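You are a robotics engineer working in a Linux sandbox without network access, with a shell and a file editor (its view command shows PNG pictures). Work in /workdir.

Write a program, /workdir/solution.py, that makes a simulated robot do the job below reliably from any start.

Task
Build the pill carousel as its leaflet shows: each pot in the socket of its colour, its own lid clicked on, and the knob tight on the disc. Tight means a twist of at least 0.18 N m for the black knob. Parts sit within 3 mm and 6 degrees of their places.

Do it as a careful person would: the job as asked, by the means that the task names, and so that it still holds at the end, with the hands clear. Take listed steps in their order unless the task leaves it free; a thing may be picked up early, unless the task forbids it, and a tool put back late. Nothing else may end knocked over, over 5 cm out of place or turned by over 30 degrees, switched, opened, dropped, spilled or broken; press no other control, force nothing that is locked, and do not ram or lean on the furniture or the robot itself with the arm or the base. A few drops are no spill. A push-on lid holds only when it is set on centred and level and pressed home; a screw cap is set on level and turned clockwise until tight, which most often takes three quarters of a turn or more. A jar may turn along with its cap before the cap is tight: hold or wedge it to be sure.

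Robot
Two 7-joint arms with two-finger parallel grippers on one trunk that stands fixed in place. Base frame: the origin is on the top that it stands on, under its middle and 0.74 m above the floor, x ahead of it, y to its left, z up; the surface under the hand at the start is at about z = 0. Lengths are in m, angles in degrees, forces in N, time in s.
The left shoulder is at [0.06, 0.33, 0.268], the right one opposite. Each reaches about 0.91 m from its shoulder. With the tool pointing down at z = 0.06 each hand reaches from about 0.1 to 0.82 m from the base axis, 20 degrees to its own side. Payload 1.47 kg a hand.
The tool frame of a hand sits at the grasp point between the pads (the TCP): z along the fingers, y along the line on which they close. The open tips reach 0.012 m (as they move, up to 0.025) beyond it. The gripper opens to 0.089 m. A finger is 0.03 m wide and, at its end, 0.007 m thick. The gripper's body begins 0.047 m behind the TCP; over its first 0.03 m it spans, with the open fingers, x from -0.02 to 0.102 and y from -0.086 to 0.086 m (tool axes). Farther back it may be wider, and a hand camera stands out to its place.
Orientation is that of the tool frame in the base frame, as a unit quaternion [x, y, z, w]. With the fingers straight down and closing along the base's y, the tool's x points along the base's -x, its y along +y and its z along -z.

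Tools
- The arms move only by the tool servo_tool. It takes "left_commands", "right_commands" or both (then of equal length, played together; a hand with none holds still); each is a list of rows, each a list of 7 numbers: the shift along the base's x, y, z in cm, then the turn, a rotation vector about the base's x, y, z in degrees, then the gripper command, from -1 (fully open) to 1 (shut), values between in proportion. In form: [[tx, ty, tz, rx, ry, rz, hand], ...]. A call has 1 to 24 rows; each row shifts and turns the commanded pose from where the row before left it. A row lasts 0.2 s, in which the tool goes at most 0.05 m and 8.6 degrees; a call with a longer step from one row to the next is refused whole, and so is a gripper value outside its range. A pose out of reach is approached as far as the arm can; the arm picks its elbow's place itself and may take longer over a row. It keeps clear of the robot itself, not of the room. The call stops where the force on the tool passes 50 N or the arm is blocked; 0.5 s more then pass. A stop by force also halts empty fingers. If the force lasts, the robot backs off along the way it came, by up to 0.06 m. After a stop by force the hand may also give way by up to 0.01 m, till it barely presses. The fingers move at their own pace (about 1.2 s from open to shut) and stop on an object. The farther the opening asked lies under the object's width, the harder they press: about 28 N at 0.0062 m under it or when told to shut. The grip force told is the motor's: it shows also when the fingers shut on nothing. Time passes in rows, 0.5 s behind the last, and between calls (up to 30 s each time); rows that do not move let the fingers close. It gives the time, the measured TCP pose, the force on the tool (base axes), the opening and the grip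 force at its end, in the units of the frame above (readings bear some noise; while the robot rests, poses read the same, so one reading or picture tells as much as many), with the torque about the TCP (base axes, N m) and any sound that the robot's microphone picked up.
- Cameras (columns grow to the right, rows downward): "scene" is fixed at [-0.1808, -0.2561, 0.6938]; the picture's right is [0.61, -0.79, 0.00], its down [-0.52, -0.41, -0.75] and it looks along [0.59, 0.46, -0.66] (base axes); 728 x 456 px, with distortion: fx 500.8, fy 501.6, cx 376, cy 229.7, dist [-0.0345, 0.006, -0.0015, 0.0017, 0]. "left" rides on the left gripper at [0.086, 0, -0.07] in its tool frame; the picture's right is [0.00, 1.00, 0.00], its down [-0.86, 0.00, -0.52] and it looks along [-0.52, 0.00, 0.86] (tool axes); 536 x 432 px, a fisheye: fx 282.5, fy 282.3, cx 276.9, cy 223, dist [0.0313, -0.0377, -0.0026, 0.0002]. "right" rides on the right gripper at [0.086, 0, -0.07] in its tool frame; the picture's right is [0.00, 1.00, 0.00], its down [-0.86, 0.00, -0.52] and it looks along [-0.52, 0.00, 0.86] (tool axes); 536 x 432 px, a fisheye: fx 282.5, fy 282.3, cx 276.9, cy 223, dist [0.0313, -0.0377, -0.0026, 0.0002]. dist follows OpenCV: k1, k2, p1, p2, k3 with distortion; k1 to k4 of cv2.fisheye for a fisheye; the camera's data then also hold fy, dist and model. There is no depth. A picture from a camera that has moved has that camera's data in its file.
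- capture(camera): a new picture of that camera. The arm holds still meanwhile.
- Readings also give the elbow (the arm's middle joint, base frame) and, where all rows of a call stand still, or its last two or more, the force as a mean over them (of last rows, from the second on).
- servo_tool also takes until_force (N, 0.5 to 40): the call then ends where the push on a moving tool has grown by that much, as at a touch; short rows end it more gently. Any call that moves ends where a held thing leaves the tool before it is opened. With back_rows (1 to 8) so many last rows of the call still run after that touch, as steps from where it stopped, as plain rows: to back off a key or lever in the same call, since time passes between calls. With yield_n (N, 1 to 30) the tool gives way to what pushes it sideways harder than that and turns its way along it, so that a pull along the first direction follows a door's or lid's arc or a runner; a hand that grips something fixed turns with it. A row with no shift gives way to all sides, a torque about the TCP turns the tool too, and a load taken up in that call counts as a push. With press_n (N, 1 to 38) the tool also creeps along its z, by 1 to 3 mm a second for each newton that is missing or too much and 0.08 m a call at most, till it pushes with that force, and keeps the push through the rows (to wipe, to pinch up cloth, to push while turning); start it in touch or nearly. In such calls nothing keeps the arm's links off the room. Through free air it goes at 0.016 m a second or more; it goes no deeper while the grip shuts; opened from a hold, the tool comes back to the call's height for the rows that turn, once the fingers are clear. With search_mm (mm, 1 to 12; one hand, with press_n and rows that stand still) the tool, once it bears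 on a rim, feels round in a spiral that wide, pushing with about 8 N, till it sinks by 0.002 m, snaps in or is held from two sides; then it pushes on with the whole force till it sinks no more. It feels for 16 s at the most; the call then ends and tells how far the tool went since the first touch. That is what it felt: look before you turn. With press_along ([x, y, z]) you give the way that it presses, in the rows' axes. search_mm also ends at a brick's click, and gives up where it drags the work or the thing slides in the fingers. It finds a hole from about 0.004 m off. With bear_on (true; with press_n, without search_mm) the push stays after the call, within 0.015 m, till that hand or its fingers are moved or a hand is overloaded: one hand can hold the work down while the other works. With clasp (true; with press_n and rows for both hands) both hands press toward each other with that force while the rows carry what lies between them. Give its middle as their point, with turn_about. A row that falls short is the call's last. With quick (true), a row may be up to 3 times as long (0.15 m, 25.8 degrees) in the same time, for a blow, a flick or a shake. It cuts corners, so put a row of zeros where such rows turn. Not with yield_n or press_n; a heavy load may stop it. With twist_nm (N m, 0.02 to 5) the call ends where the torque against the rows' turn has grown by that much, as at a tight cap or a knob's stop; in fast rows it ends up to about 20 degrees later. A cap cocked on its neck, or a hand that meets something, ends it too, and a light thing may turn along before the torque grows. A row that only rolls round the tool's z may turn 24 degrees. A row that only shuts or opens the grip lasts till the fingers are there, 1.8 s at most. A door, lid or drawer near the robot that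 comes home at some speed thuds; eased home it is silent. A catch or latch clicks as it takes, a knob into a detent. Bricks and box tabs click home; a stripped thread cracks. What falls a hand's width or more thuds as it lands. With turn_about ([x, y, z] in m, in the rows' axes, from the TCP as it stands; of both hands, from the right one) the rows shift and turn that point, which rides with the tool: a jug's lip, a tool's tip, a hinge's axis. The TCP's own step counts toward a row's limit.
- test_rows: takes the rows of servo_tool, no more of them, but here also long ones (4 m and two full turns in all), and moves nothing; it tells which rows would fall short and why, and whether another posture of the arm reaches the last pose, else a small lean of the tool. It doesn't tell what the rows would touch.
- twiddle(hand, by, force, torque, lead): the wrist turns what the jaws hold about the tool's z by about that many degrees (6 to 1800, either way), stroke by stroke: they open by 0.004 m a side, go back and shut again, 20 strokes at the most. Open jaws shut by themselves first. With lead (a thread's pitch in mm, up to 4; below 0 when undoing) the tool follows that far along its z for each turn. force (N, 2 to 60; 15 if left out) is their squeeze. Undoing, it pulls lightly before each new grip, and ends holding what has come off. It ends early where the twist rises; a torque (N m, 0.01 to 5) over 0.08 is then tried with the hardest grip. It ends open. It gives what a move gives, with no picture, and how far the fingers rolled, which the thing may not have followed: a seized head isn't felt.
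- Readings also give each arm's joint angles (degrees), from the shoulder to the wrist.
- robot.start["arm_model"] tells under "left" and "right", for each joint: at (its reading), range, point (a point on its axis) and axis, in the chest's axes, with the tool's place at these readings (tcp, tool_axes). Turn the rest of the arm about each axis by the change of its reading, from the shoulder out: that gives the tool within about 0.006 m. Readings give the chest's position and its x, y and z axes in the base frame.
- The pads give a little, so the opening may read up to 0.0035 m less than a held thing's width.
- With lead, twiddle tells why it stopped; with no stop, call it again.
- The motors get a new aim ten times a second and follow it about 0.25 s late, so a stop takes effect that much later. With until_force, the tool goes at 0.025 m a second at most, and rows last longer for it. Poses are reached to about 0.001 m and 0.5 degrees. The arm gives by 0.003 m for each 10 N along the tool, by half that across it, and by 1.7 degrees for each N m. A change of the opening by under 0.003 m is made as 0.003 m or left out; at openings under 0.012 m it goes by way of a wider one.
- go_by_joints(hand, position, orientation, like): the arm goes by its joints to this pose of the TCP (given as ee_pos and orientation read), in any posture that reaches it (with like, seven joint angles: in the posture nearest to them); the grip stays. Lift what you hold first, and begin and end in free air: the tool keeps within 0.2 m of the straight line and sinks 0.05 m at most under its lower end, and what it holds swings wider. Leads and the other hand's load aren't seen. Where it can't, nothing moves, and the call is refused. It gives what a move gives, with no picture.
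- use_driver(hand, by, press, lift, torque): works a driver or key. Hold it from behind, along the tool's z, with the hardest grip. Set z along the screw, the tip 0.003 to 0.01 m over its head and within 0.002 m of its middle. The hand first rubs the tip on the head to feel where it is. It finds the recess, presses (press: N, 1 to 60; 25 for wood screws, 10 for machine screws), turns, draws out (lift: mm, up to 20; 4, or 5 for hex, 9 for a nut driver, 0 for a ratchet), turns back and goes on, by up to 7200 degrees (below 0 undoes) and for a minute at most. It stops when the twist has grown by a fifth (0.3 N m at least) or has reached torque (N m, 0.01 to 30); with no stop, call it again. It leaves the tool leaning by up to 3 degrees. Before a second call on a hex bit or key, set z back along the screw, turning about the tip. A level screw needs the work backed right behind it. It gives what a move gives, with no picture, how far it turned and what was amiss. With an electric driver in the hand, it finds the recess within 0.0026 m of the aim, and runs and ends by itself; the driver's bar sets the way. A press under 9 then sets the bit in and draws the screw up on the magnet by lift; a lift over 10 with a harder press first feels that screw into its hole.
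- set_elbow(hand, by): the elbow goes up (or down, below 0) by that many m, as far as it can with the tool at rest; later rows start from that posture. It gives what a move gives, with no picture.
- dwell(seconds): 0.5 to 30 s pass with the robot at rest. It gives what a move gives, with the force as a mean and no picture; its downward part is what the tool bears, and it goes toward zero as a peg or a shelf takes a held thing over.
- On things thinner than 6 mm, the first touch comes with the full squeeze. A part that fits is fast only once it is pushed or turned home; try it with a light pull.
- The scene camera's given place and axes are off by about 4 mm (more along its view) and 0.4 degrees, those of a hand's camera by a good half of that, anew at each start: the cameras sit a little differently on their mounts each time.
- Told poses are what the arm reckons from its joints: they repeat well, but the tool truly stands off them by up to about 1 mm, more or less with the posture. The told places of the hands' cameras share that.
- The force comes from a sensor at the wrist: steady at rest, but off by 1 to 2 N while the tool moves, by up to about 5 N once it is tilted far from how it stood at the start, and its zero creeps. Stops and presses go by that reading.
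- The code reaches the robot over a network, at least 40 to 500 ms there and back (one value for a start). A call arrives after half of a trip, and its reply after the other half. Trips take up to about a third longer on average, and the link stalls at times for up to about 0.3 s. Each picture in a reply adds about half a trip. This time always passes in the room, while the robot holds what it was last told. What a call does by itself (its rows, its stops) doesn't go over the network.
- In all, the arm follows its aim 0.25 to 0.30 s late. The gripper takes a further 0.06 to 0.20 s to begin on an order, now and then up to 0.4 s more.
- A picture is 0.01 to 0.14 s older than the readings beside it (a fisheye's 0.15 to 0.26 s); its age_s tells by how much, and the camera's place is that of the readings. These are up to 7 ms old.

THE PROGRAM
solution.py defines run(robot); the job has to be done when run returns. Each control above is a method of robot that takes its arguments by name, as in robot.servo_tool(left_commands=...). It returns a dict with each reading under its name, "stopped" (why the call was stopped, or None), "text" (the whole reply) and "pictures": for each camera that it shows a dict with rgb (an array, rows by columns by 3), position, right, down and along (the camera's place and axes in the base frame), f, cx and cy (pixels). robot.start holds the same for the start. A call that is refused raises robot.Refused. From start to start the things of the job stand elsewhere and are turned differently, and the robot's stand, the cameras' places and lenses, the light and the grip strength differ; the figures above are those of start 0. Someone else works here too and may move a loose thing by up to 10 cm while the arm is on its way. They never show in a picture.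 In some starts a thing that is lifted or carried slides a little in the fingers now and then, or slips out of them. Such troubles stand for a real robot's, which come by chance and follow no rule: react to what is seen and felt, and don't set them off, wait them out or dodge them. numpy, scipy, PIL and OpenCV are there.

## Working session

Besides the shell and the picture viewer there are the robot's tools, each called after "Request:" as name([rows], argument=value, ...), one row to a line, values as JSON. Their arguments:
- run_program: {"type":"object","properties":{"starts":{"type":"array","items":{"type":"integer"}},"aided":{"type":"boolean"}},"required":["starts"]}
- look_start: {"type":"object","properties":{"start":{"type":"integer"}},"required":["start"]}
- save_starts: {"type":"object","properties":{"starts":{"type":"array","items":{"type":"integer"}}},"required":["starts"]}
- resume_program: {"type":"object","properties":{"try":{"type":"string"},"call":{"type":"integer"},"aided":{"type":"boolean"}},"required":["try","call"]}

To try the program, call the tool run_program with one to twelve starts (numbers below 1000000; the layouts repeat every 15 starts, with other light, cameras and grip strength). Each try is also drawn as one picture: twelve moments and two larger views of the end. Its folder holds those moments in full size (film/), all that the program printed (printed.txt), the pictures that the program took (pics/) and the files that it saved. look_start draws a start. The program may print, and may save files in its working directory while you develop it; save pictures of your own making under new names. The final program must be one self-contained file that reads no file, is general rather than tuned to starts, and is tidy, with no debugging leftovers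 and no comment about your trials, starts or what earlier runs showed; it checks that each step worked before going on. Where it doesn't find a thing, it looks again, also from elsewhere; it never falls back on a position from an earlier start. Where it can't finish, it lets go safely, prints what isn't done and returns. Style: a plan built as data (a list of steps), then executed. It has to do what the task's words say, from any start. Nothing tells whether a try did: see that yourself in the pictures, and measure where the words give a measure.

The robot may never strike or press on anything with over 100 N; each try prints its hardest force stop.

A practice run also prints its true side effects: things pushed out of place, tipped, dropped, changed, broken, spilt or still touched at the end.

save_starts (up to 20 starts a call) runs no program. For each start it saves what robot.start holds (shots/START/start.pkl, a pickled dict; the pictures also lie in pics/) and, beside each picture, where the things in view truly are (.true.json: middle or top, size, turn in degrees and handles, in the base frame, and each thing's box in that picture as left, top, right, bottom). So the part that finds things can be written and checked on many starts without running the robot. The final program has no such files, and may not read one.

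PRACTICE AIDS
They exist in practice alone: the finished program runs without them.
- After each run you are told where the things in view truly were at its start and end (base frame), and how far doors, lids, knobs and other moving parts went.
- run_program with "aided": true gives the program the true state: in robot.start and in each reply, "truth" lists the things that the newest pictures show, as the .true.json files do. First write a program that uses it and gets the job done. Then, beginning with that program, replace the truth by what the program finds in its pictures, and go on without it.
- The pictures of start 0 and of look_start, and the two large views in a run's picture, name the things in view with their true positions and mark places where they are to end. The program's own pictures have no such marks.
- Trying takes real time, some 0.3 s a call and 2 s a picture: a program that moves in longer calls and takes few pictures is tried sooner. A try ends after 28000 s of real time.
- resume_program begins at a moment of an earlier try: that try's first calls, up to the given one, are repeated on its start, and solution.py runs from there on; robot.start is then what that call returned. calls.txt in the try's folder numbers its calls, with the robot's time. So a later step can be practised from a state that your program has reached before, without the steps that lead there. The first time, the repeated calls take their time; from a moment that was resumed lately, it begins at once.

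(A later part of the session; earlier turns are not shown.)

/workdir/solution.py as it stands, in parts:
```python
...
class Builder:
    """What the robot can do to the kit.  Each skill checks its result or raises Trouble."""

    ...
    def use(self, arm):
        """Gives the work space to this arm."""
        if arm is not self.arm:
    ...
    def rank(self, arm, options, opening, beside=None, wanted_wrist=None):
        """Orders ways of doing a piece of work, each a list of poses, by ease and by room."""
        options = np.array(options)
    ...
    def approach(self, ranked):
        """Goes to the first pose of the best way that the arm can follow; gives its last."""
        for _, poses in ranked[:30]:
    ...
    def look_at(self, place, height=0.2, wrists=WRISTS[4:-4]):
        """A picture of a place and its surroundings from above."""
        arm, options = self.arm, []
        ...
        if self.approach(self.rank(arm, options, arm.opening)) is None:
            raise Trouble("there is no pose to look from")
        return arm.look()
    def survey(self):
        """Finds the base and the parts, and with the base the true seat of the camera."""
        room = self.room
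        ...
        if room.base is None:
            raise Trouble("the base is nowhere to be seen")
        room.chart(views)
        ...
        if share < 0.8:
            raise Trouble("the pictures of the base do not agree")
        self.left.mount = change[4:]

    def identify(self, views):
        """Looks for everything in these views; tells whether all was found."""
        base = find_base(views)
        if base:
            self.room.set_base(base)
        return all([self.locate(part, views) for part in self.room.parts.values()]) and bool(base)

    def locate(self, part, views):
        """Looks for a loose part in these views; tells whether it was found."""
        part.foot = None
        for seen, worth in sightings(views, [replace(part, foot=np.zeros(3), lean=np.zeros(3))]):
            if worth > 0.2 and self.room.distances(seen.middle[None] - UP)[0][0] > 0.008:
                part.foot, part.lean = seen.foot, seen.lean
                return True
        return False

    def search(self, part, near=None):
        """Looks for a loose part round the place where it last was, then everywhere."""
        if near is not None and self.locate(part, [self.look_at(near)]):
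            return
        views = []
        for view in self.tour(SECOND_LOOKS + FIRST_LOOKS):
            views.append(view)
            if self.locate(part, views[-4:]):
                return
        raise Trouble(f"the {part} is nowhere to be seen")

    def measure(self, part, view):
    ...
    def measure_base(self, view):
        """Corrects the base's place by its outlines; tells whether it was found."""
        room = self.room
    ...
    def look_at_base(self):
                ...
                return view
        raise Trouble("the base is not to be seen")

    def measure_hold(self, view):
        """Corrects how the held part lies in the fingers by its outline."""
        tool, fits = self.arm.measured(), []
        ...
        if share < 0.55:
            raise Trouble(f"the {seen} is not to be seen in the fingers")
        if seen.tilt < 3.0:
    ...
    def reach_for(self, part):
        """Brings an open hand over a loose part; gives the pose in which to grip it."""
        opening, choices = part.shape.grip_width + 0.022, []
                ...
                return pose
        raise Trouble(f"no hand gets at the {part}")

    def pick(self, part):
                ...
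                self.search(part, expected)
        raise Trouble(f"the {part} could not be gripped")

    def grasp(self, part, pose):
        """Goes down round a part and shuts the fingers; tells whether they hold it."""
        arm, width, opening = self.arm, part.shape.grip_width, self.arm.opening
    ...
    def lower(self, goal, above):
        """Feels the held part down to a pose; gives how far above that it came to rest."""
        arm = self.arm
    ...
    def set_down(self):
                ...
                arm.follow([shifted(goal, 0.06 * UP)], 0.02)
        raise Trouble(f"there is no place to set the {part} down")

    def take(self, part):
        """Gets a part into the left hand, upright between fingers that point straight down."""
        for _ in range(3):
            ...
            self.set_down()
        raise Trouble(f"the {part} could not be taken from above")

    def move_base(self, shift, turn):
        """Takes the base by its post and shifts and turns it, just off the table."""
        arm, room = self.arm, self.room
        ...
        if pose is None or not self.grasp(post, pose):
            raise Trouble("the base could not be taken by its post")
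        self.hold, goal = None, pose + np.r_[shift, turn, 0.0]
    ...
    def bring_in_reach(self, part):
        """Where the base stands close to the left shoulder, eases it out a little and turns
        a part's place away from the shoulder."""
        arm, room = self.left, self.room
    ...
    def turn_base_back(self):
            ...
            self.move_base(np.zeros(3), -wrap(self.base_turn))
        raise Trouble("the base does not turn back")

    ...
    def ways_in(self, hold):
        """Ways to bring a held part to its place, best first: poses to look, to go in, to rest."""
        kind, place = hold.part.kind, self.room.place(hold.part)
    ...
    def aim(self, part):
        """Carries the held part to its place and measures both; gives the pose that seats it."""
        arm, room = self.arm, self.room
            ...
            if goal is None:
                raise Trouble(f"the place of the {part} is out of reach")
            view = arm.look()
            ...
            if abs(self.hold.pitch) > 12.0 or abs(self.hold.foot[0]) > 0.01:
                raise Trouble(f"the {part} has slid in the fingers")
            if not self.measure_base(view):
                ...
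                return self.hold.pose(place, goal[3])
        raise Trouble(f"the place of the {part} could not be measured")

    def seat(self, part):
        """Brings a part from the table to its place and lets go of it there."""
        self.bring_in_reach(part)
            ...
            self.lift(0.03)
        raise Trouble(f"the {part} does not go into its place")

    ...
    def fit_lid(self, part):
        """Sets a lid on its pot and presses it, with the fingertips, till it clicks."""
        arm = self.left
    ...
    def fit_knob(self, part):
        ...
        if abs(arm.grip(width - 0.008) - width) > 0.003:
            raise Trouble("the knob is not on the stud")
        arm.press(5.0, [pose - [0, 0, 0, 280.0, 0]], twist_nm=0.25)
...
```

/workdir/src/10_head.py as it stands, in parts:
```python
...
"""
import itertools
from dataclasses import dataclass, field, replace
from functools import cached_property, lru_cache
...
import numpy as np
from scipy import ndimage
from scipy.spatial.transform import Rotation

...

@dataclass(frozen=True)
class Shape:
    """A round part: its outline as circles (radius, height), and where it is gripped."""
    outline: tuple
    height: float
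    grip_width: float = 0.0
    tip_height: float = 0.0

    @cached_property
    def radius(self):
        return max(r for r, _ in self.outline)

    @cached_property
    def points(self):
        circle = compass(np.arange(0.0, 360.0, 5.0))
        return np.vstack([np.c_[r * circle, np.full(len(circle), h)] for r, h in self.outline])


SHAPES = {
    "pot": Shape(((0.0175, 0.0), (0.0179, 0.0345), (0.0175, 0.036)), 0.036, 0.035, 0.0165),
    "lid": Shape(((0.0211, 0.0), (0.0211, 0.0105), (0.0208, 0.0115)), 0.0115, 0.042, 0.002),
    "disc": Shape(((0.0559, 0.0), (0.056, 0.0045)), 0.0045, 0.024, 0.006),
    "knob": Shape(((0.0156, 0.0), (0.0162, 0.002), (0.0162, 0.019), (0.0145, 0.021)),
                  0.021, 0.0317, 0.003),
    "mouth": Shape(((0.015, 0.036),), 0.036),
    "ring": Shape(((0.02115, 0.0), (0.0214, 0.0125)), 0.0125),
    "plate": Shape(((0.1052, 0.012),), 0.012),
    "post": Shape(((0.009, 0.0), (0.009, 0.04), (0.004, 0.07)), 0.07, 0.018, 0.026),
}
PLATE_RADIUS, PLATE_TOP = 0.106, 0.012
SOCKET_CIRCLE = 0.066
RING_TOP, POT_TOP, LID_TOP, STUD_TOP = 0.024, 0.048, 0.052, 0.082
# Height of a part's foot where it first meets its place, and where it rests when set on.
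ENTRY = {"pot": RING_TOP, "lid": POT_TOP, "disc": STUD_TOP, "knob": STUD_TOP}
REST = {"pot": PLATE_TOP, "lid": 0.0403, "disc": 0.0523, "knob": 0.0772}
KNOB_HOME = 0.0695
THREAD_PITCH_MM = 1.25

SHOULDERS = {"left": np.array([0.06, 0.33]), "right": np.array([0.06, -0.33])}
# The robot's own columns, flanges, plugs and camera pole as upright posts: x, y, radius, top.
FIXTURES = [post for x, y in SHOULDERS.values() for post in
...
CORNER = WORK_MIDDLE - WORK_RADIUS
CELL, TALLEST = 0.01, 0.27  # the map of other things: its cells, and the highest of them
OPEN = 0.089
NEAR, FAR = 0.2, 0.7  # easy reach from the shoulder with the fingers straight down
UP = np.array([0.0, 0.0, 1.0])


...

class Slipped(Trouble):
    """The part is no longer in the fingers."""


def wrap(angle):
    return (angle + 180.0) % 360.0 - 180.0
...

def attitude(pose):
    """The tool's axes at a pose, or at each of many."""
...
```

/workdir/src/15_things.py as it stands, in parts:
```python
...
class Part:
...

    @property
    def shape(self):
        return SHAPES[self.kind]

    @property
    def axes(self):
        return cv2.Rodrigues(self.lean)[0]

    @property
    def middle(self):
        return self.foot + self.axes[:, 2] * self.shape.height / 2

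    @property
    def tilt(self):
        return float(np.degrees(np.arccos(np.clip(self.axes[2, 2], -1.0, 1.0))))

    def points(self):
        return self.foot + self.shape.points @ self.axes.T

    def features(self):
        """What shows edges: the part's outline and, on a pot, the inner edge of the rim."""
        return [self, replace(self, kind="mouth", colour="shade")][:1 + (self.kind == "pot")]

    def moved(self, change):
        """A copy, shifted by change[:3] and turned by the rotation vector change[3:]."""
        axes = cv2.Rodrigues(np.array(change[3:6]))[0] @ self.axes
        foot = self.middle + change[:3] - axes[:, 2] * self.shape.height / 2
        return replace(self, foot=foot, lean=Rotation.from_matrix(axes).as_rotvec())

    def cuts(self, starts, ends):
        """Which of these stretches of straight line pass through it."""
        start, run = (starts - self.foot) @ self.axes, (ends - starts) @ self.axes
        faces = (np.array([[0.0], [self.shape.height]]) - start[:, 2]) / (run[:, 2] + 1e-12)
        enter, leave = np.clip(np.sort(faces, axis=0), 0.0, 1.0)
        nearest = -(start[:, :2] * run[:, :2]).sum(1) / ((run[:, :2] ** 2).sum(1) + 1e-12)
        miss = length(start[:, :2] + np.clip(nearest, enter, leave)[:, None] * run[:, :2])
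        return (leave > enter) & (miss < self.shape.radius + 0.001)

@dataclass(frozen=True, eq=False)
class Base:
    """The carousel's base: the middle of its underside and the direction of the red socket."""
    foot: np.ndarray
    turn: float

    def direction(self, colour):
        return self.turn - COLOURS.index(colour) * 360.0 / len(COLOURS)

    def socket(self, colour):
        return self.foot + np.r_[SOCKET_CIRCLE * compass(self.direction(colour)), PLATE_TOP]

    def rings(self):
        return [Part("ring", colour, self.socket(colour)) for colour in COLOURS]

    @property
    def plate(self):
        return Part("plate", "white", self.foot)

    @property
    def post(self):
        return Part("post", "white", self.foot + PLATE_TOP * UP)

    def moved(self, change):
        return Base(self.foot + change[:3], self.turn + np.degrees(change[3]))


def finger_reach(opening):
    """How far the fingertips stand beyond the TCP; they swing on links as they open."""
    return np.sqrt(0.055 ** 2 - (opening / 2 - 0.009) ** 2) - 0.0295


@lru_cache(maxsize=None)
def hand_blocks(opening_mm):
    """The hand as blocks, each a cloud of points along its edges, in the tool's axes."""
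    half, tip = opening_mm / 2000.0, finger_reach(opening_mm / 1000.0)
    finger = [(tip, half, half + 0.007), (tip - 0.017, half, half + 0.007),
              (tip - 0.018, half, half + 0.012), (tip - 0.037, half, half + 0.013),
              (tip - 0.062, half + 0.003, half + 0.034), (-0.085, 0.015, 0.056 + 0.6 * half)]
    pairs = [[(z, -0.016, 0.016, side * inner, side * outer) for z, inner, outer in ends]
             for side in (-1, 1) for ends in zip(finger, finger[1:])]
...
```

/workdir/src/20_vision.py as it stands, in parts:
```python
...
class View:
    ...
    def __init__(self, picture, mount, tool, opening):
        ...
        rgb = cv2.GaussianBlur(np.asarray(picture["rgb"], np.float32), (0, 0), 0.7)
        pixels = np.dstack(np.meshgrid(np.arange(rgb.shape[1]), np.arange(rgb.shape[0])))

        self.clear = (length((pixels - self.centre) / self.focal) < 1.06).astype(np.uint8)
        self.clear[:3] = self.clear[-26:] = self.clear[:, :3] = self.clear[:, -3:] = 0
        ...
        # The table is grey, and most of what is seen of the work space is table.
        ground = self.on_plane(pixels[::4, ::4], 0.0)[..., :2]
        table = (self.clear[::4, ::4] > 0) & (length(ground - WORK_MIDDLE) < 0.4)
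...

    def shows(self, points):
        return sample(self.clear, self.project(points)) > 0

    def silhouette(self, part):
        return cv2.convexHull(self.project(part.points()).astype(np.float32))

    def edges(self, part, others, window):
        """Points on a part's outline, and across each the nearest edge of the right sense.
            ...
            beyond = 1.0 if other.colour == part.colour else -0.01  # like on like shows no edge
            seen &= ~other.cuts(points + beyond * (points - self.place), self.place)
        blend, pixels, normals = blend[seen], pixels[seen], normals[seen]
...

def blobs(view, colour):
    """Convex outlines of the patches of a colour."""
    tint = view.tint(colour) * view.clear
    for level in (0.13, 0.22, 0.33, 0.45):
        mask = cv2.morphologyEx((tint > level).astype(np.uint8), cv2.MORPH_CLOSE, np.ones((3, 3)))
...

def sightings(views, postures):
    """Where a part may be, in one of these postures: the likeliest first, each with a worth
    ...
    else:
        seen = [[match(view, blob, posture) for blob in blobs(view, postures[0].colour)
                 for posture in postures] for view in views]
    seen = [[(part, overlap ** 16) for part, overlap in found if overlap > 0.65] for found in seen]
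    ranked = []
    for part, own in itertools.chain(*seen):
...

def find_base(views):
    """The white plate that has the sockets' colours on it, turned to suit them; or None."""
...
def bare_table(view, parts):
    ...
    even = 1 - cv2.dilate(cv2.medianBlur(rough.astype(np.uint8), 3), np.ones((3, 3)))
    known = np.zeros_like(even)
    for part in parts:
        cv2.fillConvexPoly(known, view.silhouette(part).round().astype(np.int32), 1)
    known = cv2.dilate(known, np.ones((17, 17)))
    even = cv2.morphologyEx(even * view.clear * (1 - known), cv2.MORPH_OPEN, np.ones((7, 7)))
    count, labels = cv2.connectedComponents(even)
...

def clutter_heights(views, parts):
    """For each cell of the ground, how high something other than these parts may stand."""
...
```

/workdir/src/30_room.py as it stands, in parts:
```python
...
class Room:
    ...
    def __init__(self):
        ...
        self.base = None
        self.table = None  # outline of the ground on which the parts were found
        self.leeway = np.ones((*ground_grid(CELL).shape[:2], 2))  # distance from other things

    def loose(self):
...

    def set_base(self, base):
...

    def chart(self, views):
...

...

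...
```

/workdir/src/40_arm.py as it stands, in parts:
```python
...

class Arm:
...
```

```bash
cd /workdir/dev && cat > t12.py <<'E'
from lib import *
def skyline(views):
    first=views[0]
    pixels=np.dstack(np.meshgrid(*[np.arange(0,n,2) for n in first.light.shape[::-1]]))
    details=[]
    for v in views:
        d=cv2.GaussianBlur(v.light,(0,0),1.0)-cv2.GaussianBlur(v.light,(0,0),3.0)
        details.append(d/(abs(d)+0.03))
    levels=np.arange(0.0,TALLEST,0.005); costs=[]
    for z in levels:
        points=first.on_plane(pixels,z)
        miss=0; wsum=1e-3
        for v,d in zip(views[1:],details[1:]):
            px=v.project(points); w=(sample(v.clear,px)*first.clear[::2,::2]).astype(np.float32)
            miss=miss+w*abs(sample(d,px)-details[0][::2,::2]); wsum=wsum+w
        bl=lambda im: cv2.GaussianBlur(im,(0,0),2.0)+0.5*cv2.GaussianBlur(im,(0,0),7.0)
        costs.append((bl(miss)+0.02)/(bl(wsum)+0.02))
    return levels[np.argmin(costs,0)].astype(np.float32)
if __name__=='__main__':
  ims=[]
  for run in ('014_start4','014_start7'):
    d='/workdir/runs/'+run
    caps=[int(l.split()[0]) for l in open(d+'/calls.txt') if 'capture' in l][8:]
    for i in range(0,len(caps),3):
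        V=[rv(run,c) for c in caps[i:i+3]]
        t=time.time(); H=skyline(V); print(time.time()-t)
        im=cv2.applyColorMap((H/0.27*255).astype(np.uint8),cv2.COLORMAP_JET); im[V[0].clear[::2,::2]==0]=0
        ims+= [show(V[0],s=0.75,mask=False),cv2.resize(im,None,fx=1.5,fy=1.5,interpolation=0)]
  sheet(ims,4)
E
python3 t12.py
```

```text
0.9329383373260498
0.9919350147247314
1.0055174827575684
1.015023946762085
0.949901819229126
0.9918596744537354
```

View /workdir/v/a.png

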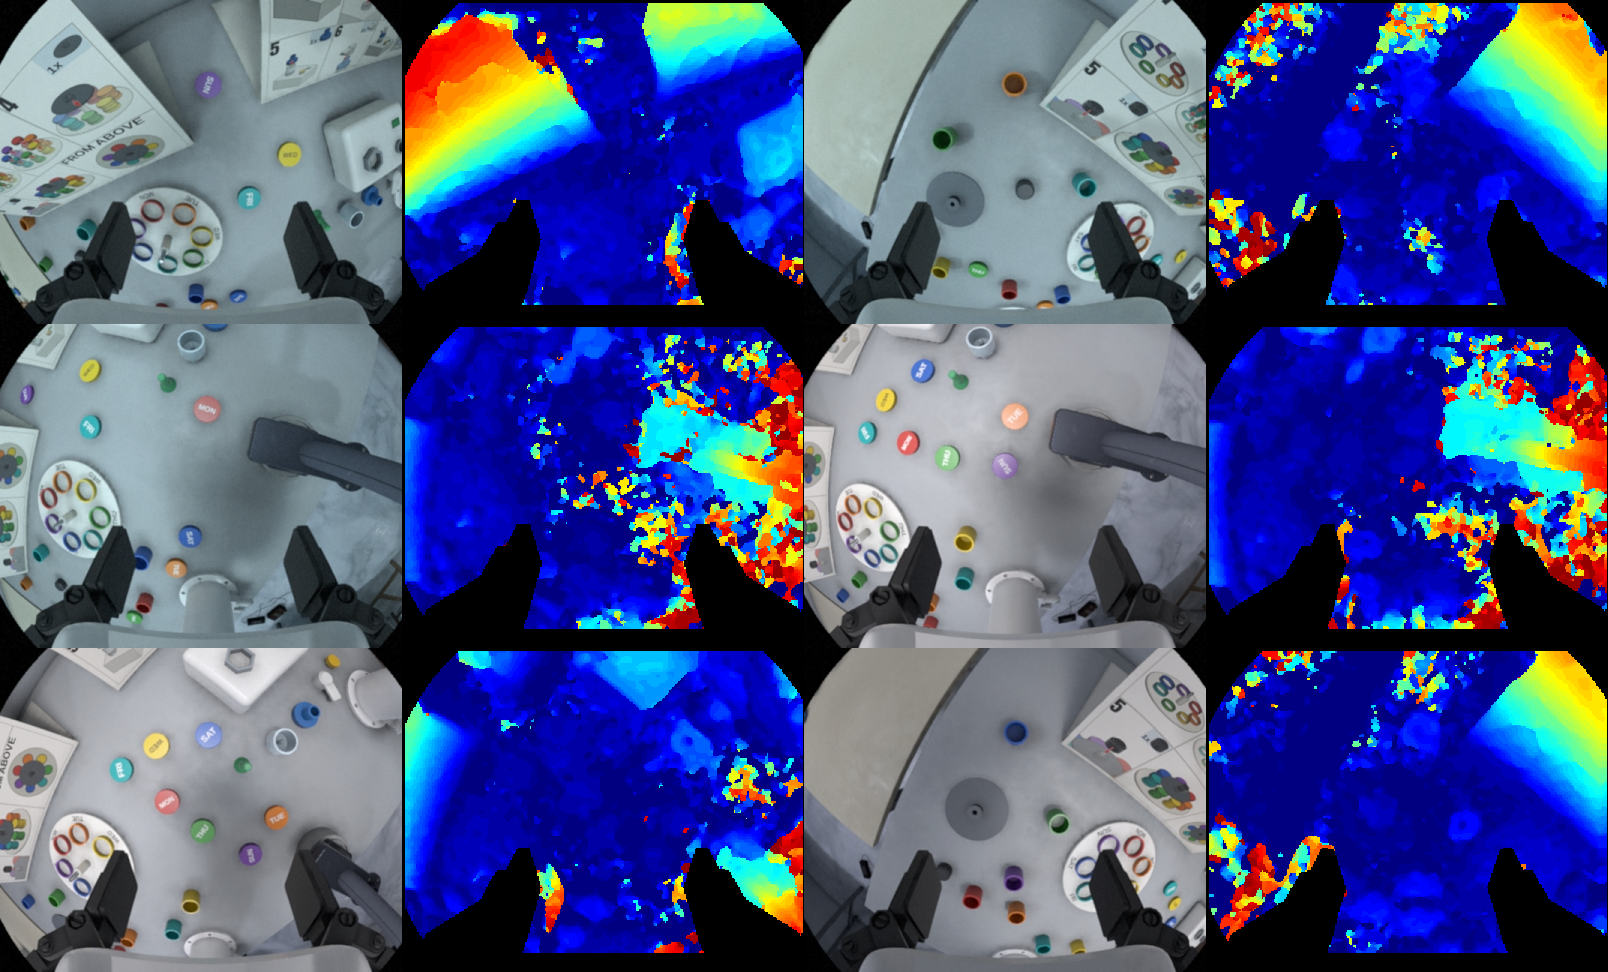

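```bash
cd /workdir/dev && python3 - <<'E'
from ed import *
between('20_vision.py','def clutter_heights(views, parts):',None,'''def skyline(views):
    """For each pixel of the first view, how high at most the thing stands that it shows:
    the height at which its fine detail agrees with that in the views taken close by."""
    def pooled(image):
        return cv2.GaussianBlur(image, (0, 0), 2.0) + 0.5 * cv2.GaussianBlur(image, (0, 0), 7.0)

    details = [cv2.GaussianBlur(view.light, (0, 0), 1.0) - cv2.GaussianBlur(view.light, (0, 0), 3.0)
               for view in views]
    details = [detail / (abs(detail) + 0.03) for detail in details]
    first, levels, misses = views[0], np.arange(0.0, TALLEST, 0.005), []
    for z in levels:
        points, miss, count = first.on_plane(first.pixels[::2, ::2], z), 0.015, 0.015
        for view, detail in zip(views[1:], details[1:]):
            pixels = view.project(points)
            shown = sample(view.clear, pixels) * first.clear[::2, ::2]
            miss = miss + shown * abs(sample(detail, pixels) - details[0][::2, ::2])
            count = count + shown
        misses.append(pooled(miss) / pooled(count))
    sure = np.min(misses, 0) < 0.8 * np.median(misses, 0)
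    heights = np.where(sure, levels[np.argmin(misses, 0)], 0.0).astype(np.float32)
    heights = cv2.dilate(cv2.medianBlur(heights, 5), np.ones((5, 5)))
    heights[~ndimage.binary_closing(sure, iterations=3)] = TALLEST
    return cv2.resize(heights, first.light.shape[::-1])


def seen_through(view, parts, heights=TALLEST):
    """Which cells of the space over the table a view shows to hold nothing but these parts."""
    heights = np.where(view.clear, np.maximum(heights + 0.006, SMALL), TALLEST)
    heights = np.where(bare_table(view, parts), -CELL, heights).astype(np.float32)
    grid = ground_grid(CELL)
    return np.dstack([sample(TALLEST - heights, view.project(grid + z * UP)) > TALLEST - z
                      for z in np.arange(0.0, TALLEST - CELL / 2, CELL)])
''')
edit('20_vision.py',
('''        pixels = np.dstack(np.meshgrid(np.arange(rgb.shape[1]), np.arange(rgb.shape[0])))

        self.clear = (length((pixels - self.centre) / self.focal) < 1.06).astype(np.uint8)''','''        self.pixels = np.dstack(np.meshgrid(np.arange(rgb.shape[1]), np.arange(rgb.shape[0])))

        self.clear = (length((self.pixels - self.centre) / self.focal) < 1.06).astype(np.uint8)'''),
('self.on_plane(pixels[::4, ::4], 0.0)','self.on_plane(self.pixels[::4, ::4], 0.0)'),
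('''    def shows(self, points):
        return sample(self.clear, self.project(points)) > 0

''',''))
edit('10_head.py',('''CELL, TALLEST = 0.01, 0.27  # the map of other things: its cells, and the highest of them
''','''CELL = 0.01  # of the map of the other things on the table
SMALL, TALLEST = 0.065, 0.28  # the heights that such a thing is taken to have at least and at most
'''))
edit('30_room.py',
('''        self.leeway = np.ones((*ground_grid(CELL).shape[:2], 2))  # distance from other things
''','''        self.free = np.any([length(ground_grid(CELL)[..., None, :2] - shoulder) < 0.1
                            for shoulder in SHOULDERS.values()], axis=0)  # of other things
        self.leeway = np.ones(self.free.shape)  # each cell's distance from other things
'''))
between('30_room.py','    def chart(self, views):','    def posts(','''    def chart(self, views, heights=TALLEST):
        """Adds to the map of the other things.  Unseen space counts as taken where it stands
        on the table or closely overhangs what does."""
        for view in views:
            self.free = self.free | seen_through(view, self.things(), heights)
        standing = np.logical_and.accumulate(~self.free, axis=2)
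        bulky = ndimage.binary_opening(standing, np.ones((5, 5, 1)))
        full = ~self.free & (standing | ndimage.binary_dilation(bulky, np.ones((9, 9, 1))))
        full = np.pad(full, ((0, 0), (0, 0), (0, 12)))
        self.leeway = CELL * np.where(full, 0.5 - ndimage.distance_transform_edt(full),
                                      ndimage.distance_transform_edt(~full) - 0.5)

''')
E
cat > t13.py <<'E'
from lib import *
ims=[]
def top(room): return ((room.leeway<0)*np.arange(1,room.leeway.shape[2]+1)).max(2)*CELL
def crop(room,s=6):
    im=mapim(top(room),room.things(),s)[::-1].copy()
    P=lambda x,y:(((np.array([x,y])-CORNER)/CELL+.5)*s).astype(int)
    a,b=P(0.0,-0.32),P(0.72,0.7); return im[a[1]:b[1],a[0]:b[0]][::-1]
def best(B):
    out=[]
    for part in B.room.loose():
        sw=bearing(part.foot[:2]-SHOULDERS['left'])
        o=[B.room.gaps(np.array([backed(grasp_pose(part,sw+w,0),b) for b in (0.055,0.025,0)]),part.shape.grip_width+0.022,beside=part.middle)[1].min() for w in WRISTS]
        if max(o)<0.03: out.append(f"{part} {max(o)*1e3:.0f}@{WRISTS[np.argmax(o)]:.0f}")
    return out
a=[];b=[]
for run in ('014_start4','014_start7','014_start0','014_start5'):
    d='/workdir/runs/'+run
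    caps=[int(l.split()[0]) for l in open(d+'/calls.txt') if 'capture' in l][8:]
    B,V=survey_room(run); a.append(crop(B.room)); print(run,best(B))
    for i in range(0,len(caps),3):
        V=[rv(run,c) for c in caps[i:i+3]]
        B.room.chart(V[:1],skyline(V))
    b.append(crop(B.room)); print('  ',best(B))
sheet(a+b,4)
E
python3 t13.py
```

```text
014_start4 ['orange pot -27@105', 'green pot -22@-150', 'teal pot -28@150', 'purple pot 22@-150', 'red lid -10@60', 'yellow lid -11@75', 'purple lid -63@-135']
   ['orange pot 25@105', 'green pot 28@-135', 'red lid 19@60', 'purple lid -8@-105']
014_start7 ['green pot 8@150', 'blue pot -7@-15', 'orange lid -29@60', 'yellow lid 14@120', 'teal lid 24@-135', 'blue lid -11@150', 'purple lid -21@90', 'grey disc 30@-150']
   ['orange lid 2@60', 'blue lid -2@135', 'purple lid 27@120']
014_start0 ['blue pot 4@135', 'purple pot -16@-15', 'orange lid -24@105', 'yellow lid -5@150', 'green lid -48@-105', 'purple lid 28@-150', 'black knob -31@150']
   ['purple pot 24@-120', 'orange lid -24@105', 'green lid -4@-75', 'black knob 26@150']
014_start5 ['red pot -18@150', 'orange pot -9@135', 'green pot -36@-135', 'blue pot 20@-120', 'orange lid 6@135', 'yellow lid 6@150', 'teal lid -41@-105', 'blue lid -6@120', 'purple lid -2@-105', 'grey disc 3@-135']
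   ['red pot 8@-120', 'green pot 2@150', 'orange lid 24@120', 'teal lid -2@-75', 'blue lid 19@120', 'grey disc 26@-135']
```

View /workdir/v/a.png

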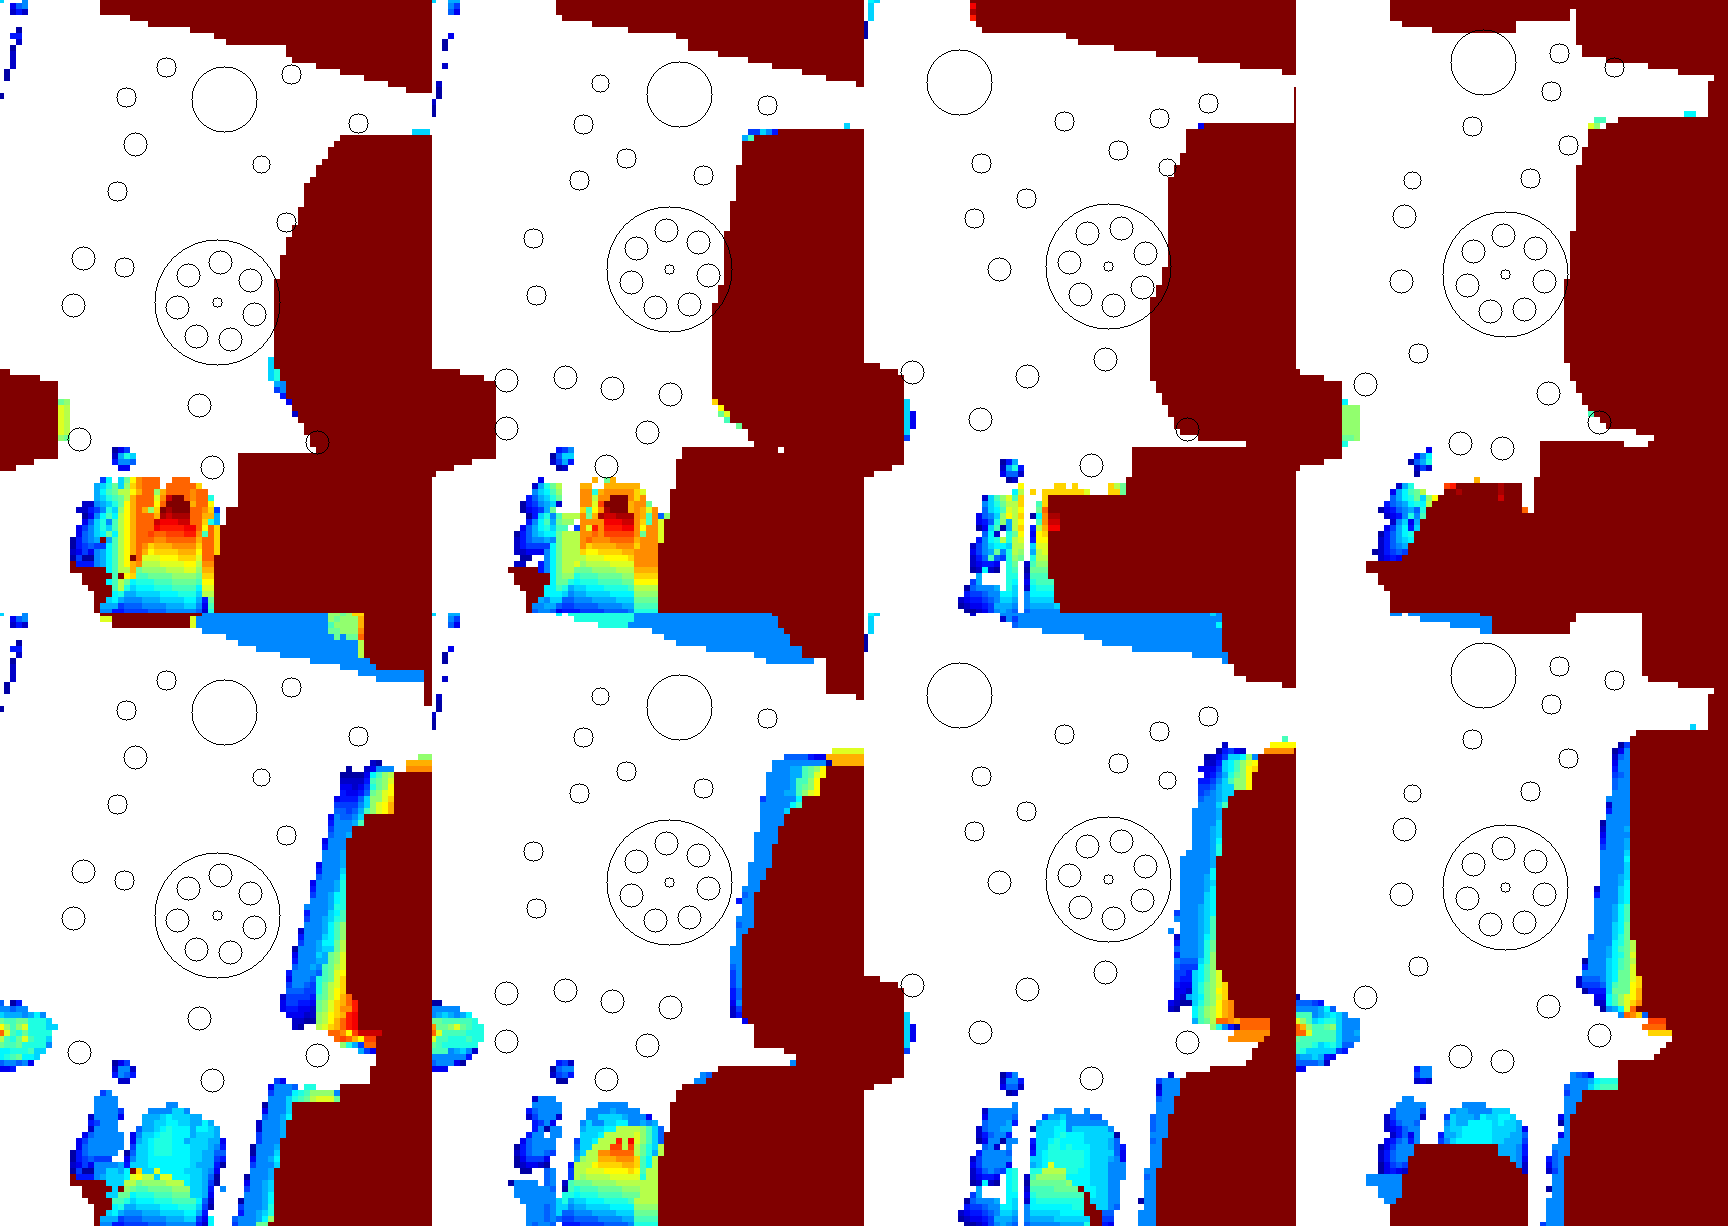

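```bash
cd /workdir && n=$(grep -n "> fit_knob" runs/013_start0/log.txt | cut -d: -f1); tail -n +$((n+22)) runs/013_start0/log.txt | sed -E "s/ +/ /g; s/, /,/g" | cut -c1-330; python3 - <<'E'
import sys; sys.path.insert(0,'/workdir/dev')
import json
t=[json.loads(l) for l in open('/workdir/runs/013_start0/views.jsonl')][-1]['truth']
print(list(t.keys()))
print(json.load(open('/workdir/shots/7/pics/000_scene.true.json'))['things'][1])
E
```

```text
 816.6 #398 > lower [ 0.4147 0.3081 0.1058 56.3232 0.3102],0.0078
 820.2 #399 . servo 9 [0.4147,0.3087,0.1169] F [0.4,0.3,-0.5] Tz 0.01 w 0.0315 27.5 ez 0.5501 
 822.5 #400 . servo 7 {'until_force': 4.0} [0.4155,0.308,0.1061] F [0.3,0.5,0.6] Tz 0.0 w 0.0315 27.0 ez 0.552 stopped in row 6 (left hand): the force on the tool changed by as much as was asked; the commanded pose now lies on the row's line,as far along as the tool got
 822.5 #400 < lower = 0.0003 
 824.1 #401 . servo 1 [0.4141,0.3085,0.1061] F [0.4,0.4,-0.4] Tz 0.01 w 0.0432 0.1 ez 0.5518 
 827.7 #402 . servo 13 [0.4145,0.3077,0.1069] F [0.4,0.4,-0.5] Tz 0.01 w 0.0432 0.0 ez 0.5611 
 830.1 #403 . servo 1 [0.4144,0.3081,0.1079] F [-0.9,0.8,2.3] Tz 0.0 w 0.032 27.6 ez 0.5611 
 836.0 #404 . servo 24 {'press_n': 5.0,'twist_nm': 0.25} [0.4158,0.3067,0.1071] F [-0.2,-1.9,6.0] Tz 0.04 w 0.032 27.8 ez 0.5411 
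 839.6 #405 . servo 13 {'press_n': 5.0,'twist_nm': 0.25} [0.4143,0.3071,0.1068] F [-1.9,-1.7,4.9] Tz 0.04 w 0.032 27.1 ez 0.494 
 841.6 #406 . servo 1 [0.4143,0.307,0.1068] F [0.6,0.4,-0.3] Tz 0.01 w 0.0439 0.0 ez 0.495 
 847.5 #407 . servo 24 [0.4141,0.3079,0.1049] F [0.7,0.3,-0.4] Tz 0.01 w 0.0439 0.1 ez 0.5598 
 849.3 #408 . servo 4 [0.4141,0.3081,0.1049] F [0.6,0.2,-0.4] Tz 0.01 w 0.0439 0.1 ez 0.5611 
 918.6 #409 . twidd 0 {'hand': 'left','by': 1080,'force': 25,'torque': 0.25,'lead': 1.25} [0.415,0.3071,0.1019] F [0.7,0.2,-0.4] Tz 0.01 w 0.0481 0.1 ez 0.563 fingers rolled: 1080.0 | strokes: 7
 994.0 #410 . twidd 0 {'hand': 'left','by': 1080,'force': 25,'torque': 0.25,'lead': 1.25} [0.4141,0.308,0.0981] F [0.7,0.1,-0.1] Tz 0.01 w 0.0471 0.0 ez 0.5641 fingers rolled: 802.0 | strokes: 7 | stopped: the twist at the wrist rose to the torque asked for
 996.4 #411 . servo 1 [0.4141,0.308,0.0981] F [0.7,0.4,-0.1] Tz 0.16 w 0.0313 27.1 ez 0.5641 
 998.0 #412 . servo 24 {'twist_nm': 0.25} [0.4141,0.3079,0.0981] F [1.0,0.7,-0.2] Tz -0.14 w 0.0313 27.4 ez 0.5641 stopped in row 3 (left hand): the torque grew by the amount asked; the commanded pose is now the measured one
 999.6 #413 . servo 1 [0.4141,0.3079,0.0981] F [0.8,0.2,-0.2] Tz 0.02 w 0.0432 0.0 ez 0.5641 
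1001.7 #414 . servo 5 [0.4148,0.3079,0.1484] F [0.9,0.3,-0.3] Tz 0.01 w 0.0432 0.2 ez 0.5599 
1001.7 #414 > park 
1006.0 #415 . servo 16 [0.0931,0.7086,0.2902] F [0.8,0.2,-0.3] Tz 0.01 w 0.0432 0.0 ez 0.51 
['carousel base', 'red pill pot', 'orange pill pot', 'yellow pill pot', 'green pill pot', 'teal pill pot', 'blue pill pot', 'purple pill pot', 'grey locking disc', 'red pot lid', 'orange pot lid', 'yellow pot lid', 'green pot lid', 'teal pot lid', 'blue pot lid', 'purple pot lid']
{'name': 'red pill pot', 'centre': [0.251, 0.493, 0.018], 'size': [0.036, 0.036, 0.036], 'yaw': -67.0, 'tilt': 0, 'foot_top_z': [0.0, 0.036], 'box': [359, 313, 378, 338]}
```

```bash
cd /workdir && cp -r src src_v1 && cd dev && python3 - <<'E'
from ed import *
edit('10_head.py',
('from scipy import ndimage\n','from scipy import ndimage, optimize\n'),
('''    """A round part: its outline as circles (radius, height), and where it is gripped."""
    outline: tuple
    height: float
    grip_width: float = 0.0
    tip_height: float = 0.0
''','''    """A round part: its outline as circles (radius, height), how wide it is where it is
    gripped, and how high over its foot the fingertips then are."""
    outline: tuple
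    height: float = 0.0
    grip_width: float = 0.0
    tip_height: float = 0.0
'''),
('''    "mouth": Shape(((0.015, 0.036),), 0.036),
''','''    "pot mouth": Shape(((0.015, 0.036),)),
    "lid mouth": Shape(((0.0183, 0.0),)),
    "knob mouth": Shape(((0.0045, 0.0),)),
'''),
('''class Slipped(Trouble):
    """The part is no longer in the fingers."""


''',''),
('''def attitude(pose):''','''def lean_to(axis):
    """The rotation vector that takes the upright to this axis."""
    return unit(np.cross(UP, axis) + [1e-9, 0.0, 0.0]) * np.arctan2(length(axis[:2]), axis[2])


def attitude(pose):'''),
('''UP = np.array([0.0, 0.0, 1.0])
''','''WRISTS = np.arange(-150.0, 151.0, 15.0)  # headings, counted from straight out from the shoulder
PITCHES = np.arange(-30.0, 61.0)
UP = np.array([0.0, 0.0, 1.0])
'''))

between('15_things.py','    def features(self):','@dataclass(frozen=True, eq=False)\nclass Base','''    @property
    def lying(self):
        return self.kind != "disc" and abs(self.tilt - 90.0) < 35.0

    @property
    def mouth(self):
        """The inner edge of its open end."""
        return replace(self, kind=f"{self.kind} mouth", colour="shade")

    def features(self):
        return [self, self.mouth] if self.kind == "pot" else [self]

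    def posed(self, middle, lean):
        axis = cv2.Rodrigues(lean)[0][:, 2]
        return replace(self, foot=middle - axis * self.shape.height / 2, lean=lean)

    def moved(self, change):
        """A copy, shifted by change[:3] and turned by the rotation vector change[3:]."""
        turn = Rotation.from_rotvec(change[3:6]) * Rotation.from_rotvec(self.lean)
        return self.posed(self.middle + change[:3], turn.as_rotvec())

    def meets(self, starts, ends):
        """At what share of their way these straight lines enter it; 1 where they do not."""
        axes = self.axes
        (x, y, z), (dx, dy, dz) = ((starts - self.foot) @ axes).T, ((ends - starts) @ axes).T
        flat = dx * dx + dy * dy + 1e-12
        nearest = -(x * dx + y * dy) / flat
        half = np.sqrt(np.maximum(
            nearest ** 2 - (x * x + y * y - (self.shape.radius + 0.0007) ** 2) / flat, 0.0))
        bottom, top = -z / (dz + 1e-12), (self.shape.height - z) / (dz + 1e-12)
        enter = np.maximum(np.minimum(bottom, top), np.maximum(nearest - half, 0.0))
        leave = np.minimum(np.maximum(bottom, top), np.minimum(nearest + half, 1.0))
        return np.where(leave > enter, enter, 1.0)


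''')
edit('15_things.py',('''    def points(self):
        return self.foot + self.shape.points @ self.axes.T

    @property
    def lying''','''    @property
    def lying'''),('''    def features(self):
        return [self, self.mouth]''','''    def points(self):
        return self.foot + self.shape.points @ self.axes.T

    def features(self):
        return [self, self.mouth]'''))
between('15_things.py','@dataclass(frozen=True, eq=False)\nclass Hold',None,'''@dataclass(frozen=True, eq=False)
class Hold:
    """How a part lies in the fingers: its foot and its axis, in the tool's axes."""
    part: Part
    foot: np.ndarray
    axis: np.ndarray

    @classmethod
    def taking(cls, part, pose):
        """The hold that comes about when the fingers shut on a part and square it."""
        back = attitude(pose).inv()
        axis = back.apply(part.axes[:, 2])
        axis = unit(axis * ([0, 1, 0] if abs(axis[1]) > 0.7 else [1, 0, 1]))
        middle = back.apply(part.middle - pose[:3]) * [1, 0, 1]
        return cls(part, middle - axis * part.shape.height / 2, axis)

    def at(self, tool):
        return replace(self.part, foot=tool[0] + tool[1].apply(self.foot),
                       lean=lean_to(tool[1].apply(self.axis)))

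    def points(self):
        return replace(self.part, foot=self.foot, lean=lean_to(self.axis)).points()[::4]

    @property
    def width(self):
        return self.part.shape.height if abs(self.axis[1]) > 0.7 else self.part.shape.grip_width

    @property
    def pitch(self):
        """The hand's pitch at which the part is upright."""
        return bearing([-self.axis[2], self.axis[0]])

    def tilt(self, pitch):
        upright = compass(pitch) @ [-self.axis[2], self.axis[0]]
        return np.degrees(np.arccos(np.clip(upright, -1.0, 1.0)))

    @property
    def square(self):
        """Whether the part can be fitted from this hold."""
        return self.tilt(0.0) < 8.0 and abs(self.foot[0]) < 0.009

    def awkwardness(self, pitches):
        """How ill each pitch suits setting the part down: best is that it comes to stand,
        next that it comes to lie on its side."""
        tilts = self.tilt(pitches)
        return abs(pitches) / 30.0 + np.where(tilts < 33.0, tilts / 5.0,
                                              10.0 + np.minimum(abs(tilts - 92.0) / 3.0, 20.0))

    def pose(self, foot, heading):
        """The hand's pose at which the part stands upright on that spot."""
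        pose = np.r_[foot, heading, self.pitch]
        return shifted(pose, -attitude(pose).apply(self.foot))

    def landing(self, spot, heading, pitch):
        """The hand's pose at which the part, or else a fingertip, meets the table at a spot."""
        pose = np.r_[0.0, 0.0, 0.0, heading, pitch]
        middle = self.at((pose[:3], attitude(pose))).middle
        return shifted(pose, spot - [*middle[:2], hand_points(pose, self.width, self)[:, 2].min()])


def hand_points(poses, opening, hold=None):
    """The points of a hand, its load and the wrist joint that may hang under a slanting hand,
    at each of an array of poses."""
    body = np.vstack(hand_blocks(round(opening * 1000)) + ([hold.points()] if hold else []))
    flat = poses.reshape(-1, 5)
    axes = attitude(flat).as_matrix()
    joint = -0.27 * axes[:, None, :, 2] - abs(axes[:, 2:, :1]) * np.c_[
        0.04 * compass(np.arange(0.0, 360.0, 45.0)), np.full(8, 0.12)]
    points = flat[:, None, :3] + np.hstack([body @ axes.transpose(0, 2, 1), joint])
    return points.reshape(*poses.shape[:-1], -1, 3)


def grasp_pose(part, heading, pitch, shallow=False, aside=0.0):
    """The hand's pose for a grip; slanting fingers take a low part with their lower corners."""
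    shape, axis = part.shape, part.axes[:, 2]
    turn = attitude(np.r_[part.foot, heading, pitch])
    up = UP if part.lying else axis * np.sign(axis[2])
    slant = turn.apply([1.0, 0.0, 0.0]) @ up
    if part.lying:
        lowest = -0.005 if shallow else -0.012
        spare = -0.004 - lowest
    else:
        tips = shape.tip_height if abs(slant) < 0.1 else min(shape.tip_height, 0.006)
        tips += shallow * 0.25 * shape.height
        lowest, spare = tips - shape.height / 2, 0.25 * max(shape.height - tips, 0.01)
    corner = min(0.015, spare / max(abs(slant), 1e-6))
    tip = [aside + np.sign(slant) * (corner - 0.015), 0.0, finger_reach(shape.grip_width)]
    return np.r_[part.middle + (lowest + corner * abs(slant)) * up - turn.apply(tip), heading, pitch]


def grasp_poses(part, swing, cramped):
    """All the poses in which to grip a part, with the fingers closing level across or along it."""
    axis, wrists = part.axes[:, 2], WRISTS
    if length(axis[:2]) > 0.15:
        turns = np.arange(0.0, 360.0, 90.0 if part.lying else 180.0)[:, None]
        wrists = wrap(bearing(axis) - swing + turns + np.array([-7, 0, 7]) / length(axis[:2]))
    manners = list(itertools.product((False, True), (0.0, -0.007, 0.007))) if cramped else [()]
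    poses = []
    for heading in swing + wrists[abs(wrists) < 155.0]:
        own = np.clip(bearing([axis[2], -axis[:2] @ compass(heading)]), *PITCHES[[0, -1]]).round()
        poses += [grasp_pose(part, heading, pitch, *manner)
                  for pitch in sorted({own, 0, -15, -23, -30, 15, 30, 45, 60}) for manner in manners]
    return poses


def backed(pose, by):
    """A pose drawn back along the fingers."""
    return shifted(pose, attitude(pose).apply([0.0, 0.0, -by]))
''')

edit('20_vision.py',
('seen &= ~other.cuts(points + beyond * (points - self.place), self.place)','seen &= other.meets(self.place, points + beyond * (points - self.place)) == 1.0'),
('''def blobs(view, colour):
    """Convex outlines of the patches of a colour."""
    tint = view.tint(colour) * view.clear
''','''def blobs(view, colour, known):
    """Convex outlines of the patches of a colour that these known things do not account for."""
    tint = view.tint(colour) * view.clear * (1 - view.cover(
        [thing for thing in known if thing.colour == colour], 2))
'''),
('''    def edges(self, part, others, window):''','''    def cover(self, parts, margin):
        """Mask of the pixels that these parts take up, widened by a margin."""
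        mask = np.zeros_like(self.clear)
        for part in parts:
            cv2.fillConvexPoly(mask, self.silhouette(part).round().astype(np.int32), 1)
        return cv2.dilate(mask, np.ones((2 * margin + 1,) * 2))

    def edges(self, part, others, window):'''),
('''    known = np.zeros_like(even)
    for part in parts:
        cv2.fillConvexPoly(known, view.silhouette(part).round().astype(np.int32), 1)
    known = cv2.dilate(known, np.ones((17, 17)))
''','''    known = view.cover(parts, 8)
'''),
('def sightings(views, postures):','def sightings(views, postures, known=(), least_overlap=0.65):'),
('for blob in blobs(view, postures[0].colour)\n','for blob in blobs(view, postures[0].colour, known)\n'),
('''    seen = [[(part, overlap ** 16) for part, overlap in found if overlap > 0.65] for found in seen]
''','''    seen = [[(part, overlap ** 16) for part, overlap in found if overlap > least_overlap]
            for found in seen]
'''),
('''def find_base(views):''','''def posture(views, part, near, known):
    """How a part lies, in whatever way, close to a place: so that it covers the most of its
    colour in front of the known things.  Gives it and the share of its outline on an edge."""
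    steps = np.linspace(-1.0, 1.0, 56) * (0.035 + 1.5 * part.shape.radius)
    window = near + np.stack(np.meshgrid(steps, steps, 0.0), axis=-1).reshape(-1, 3)
    unlike = np.array([True] + [thing.colour != part.colour for thing in known])
    rays = []
    for view in views:
        pixels = view.project(window)
        ground = view.on_plane(pixels, 0.0)
        ways = np.array([np.ones(len(window)), *(thing.meets(view.place, ground) for thing in known)])
        telling = sample(view.clear, pixels) * unlike[ways.argmin(0)]
        tint = np.clip(sample(view.tint(part.colour), pixels), 0.0, 0.35) * telling
        around = cv2.GaussianBlur(tint.reshape(56, 56), (0, 0), 9.0).ravel()
        rays.append((np.tile(view.place, (len(window), 1)),
                     view.place + ways.min(0)[:, None] * (ground - view.place),
                     (tint - 0.8 * around - 0.04) * telling))
    starts, ends, worths = map(np.concatenate, zip(*rays))

    def misfit(guess):
        posed = part.posed(guess[:3], np.r_[guess[3:], 0.0])
        sunk = max(-0.001 - posed.points()[:, 2].min(), 0.0)
        return 1e4 * sunk - worths @ (posed.meets(starts, ends) < 1.0)

    bounds = [*(near[:2, None] + [-0.035, 0.035]), (0.002, 0.09), (-1.6, 1.6), (-1.6, 1.6)]
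    best = optimize.differential_evolution(misfit, bounds, "currenttobest1bin", maxiter=70,
                                           tol=0.002, seed=0, polish=False).x
    body = part.posed(best[:3], np.r_[best[3:], 0.0])
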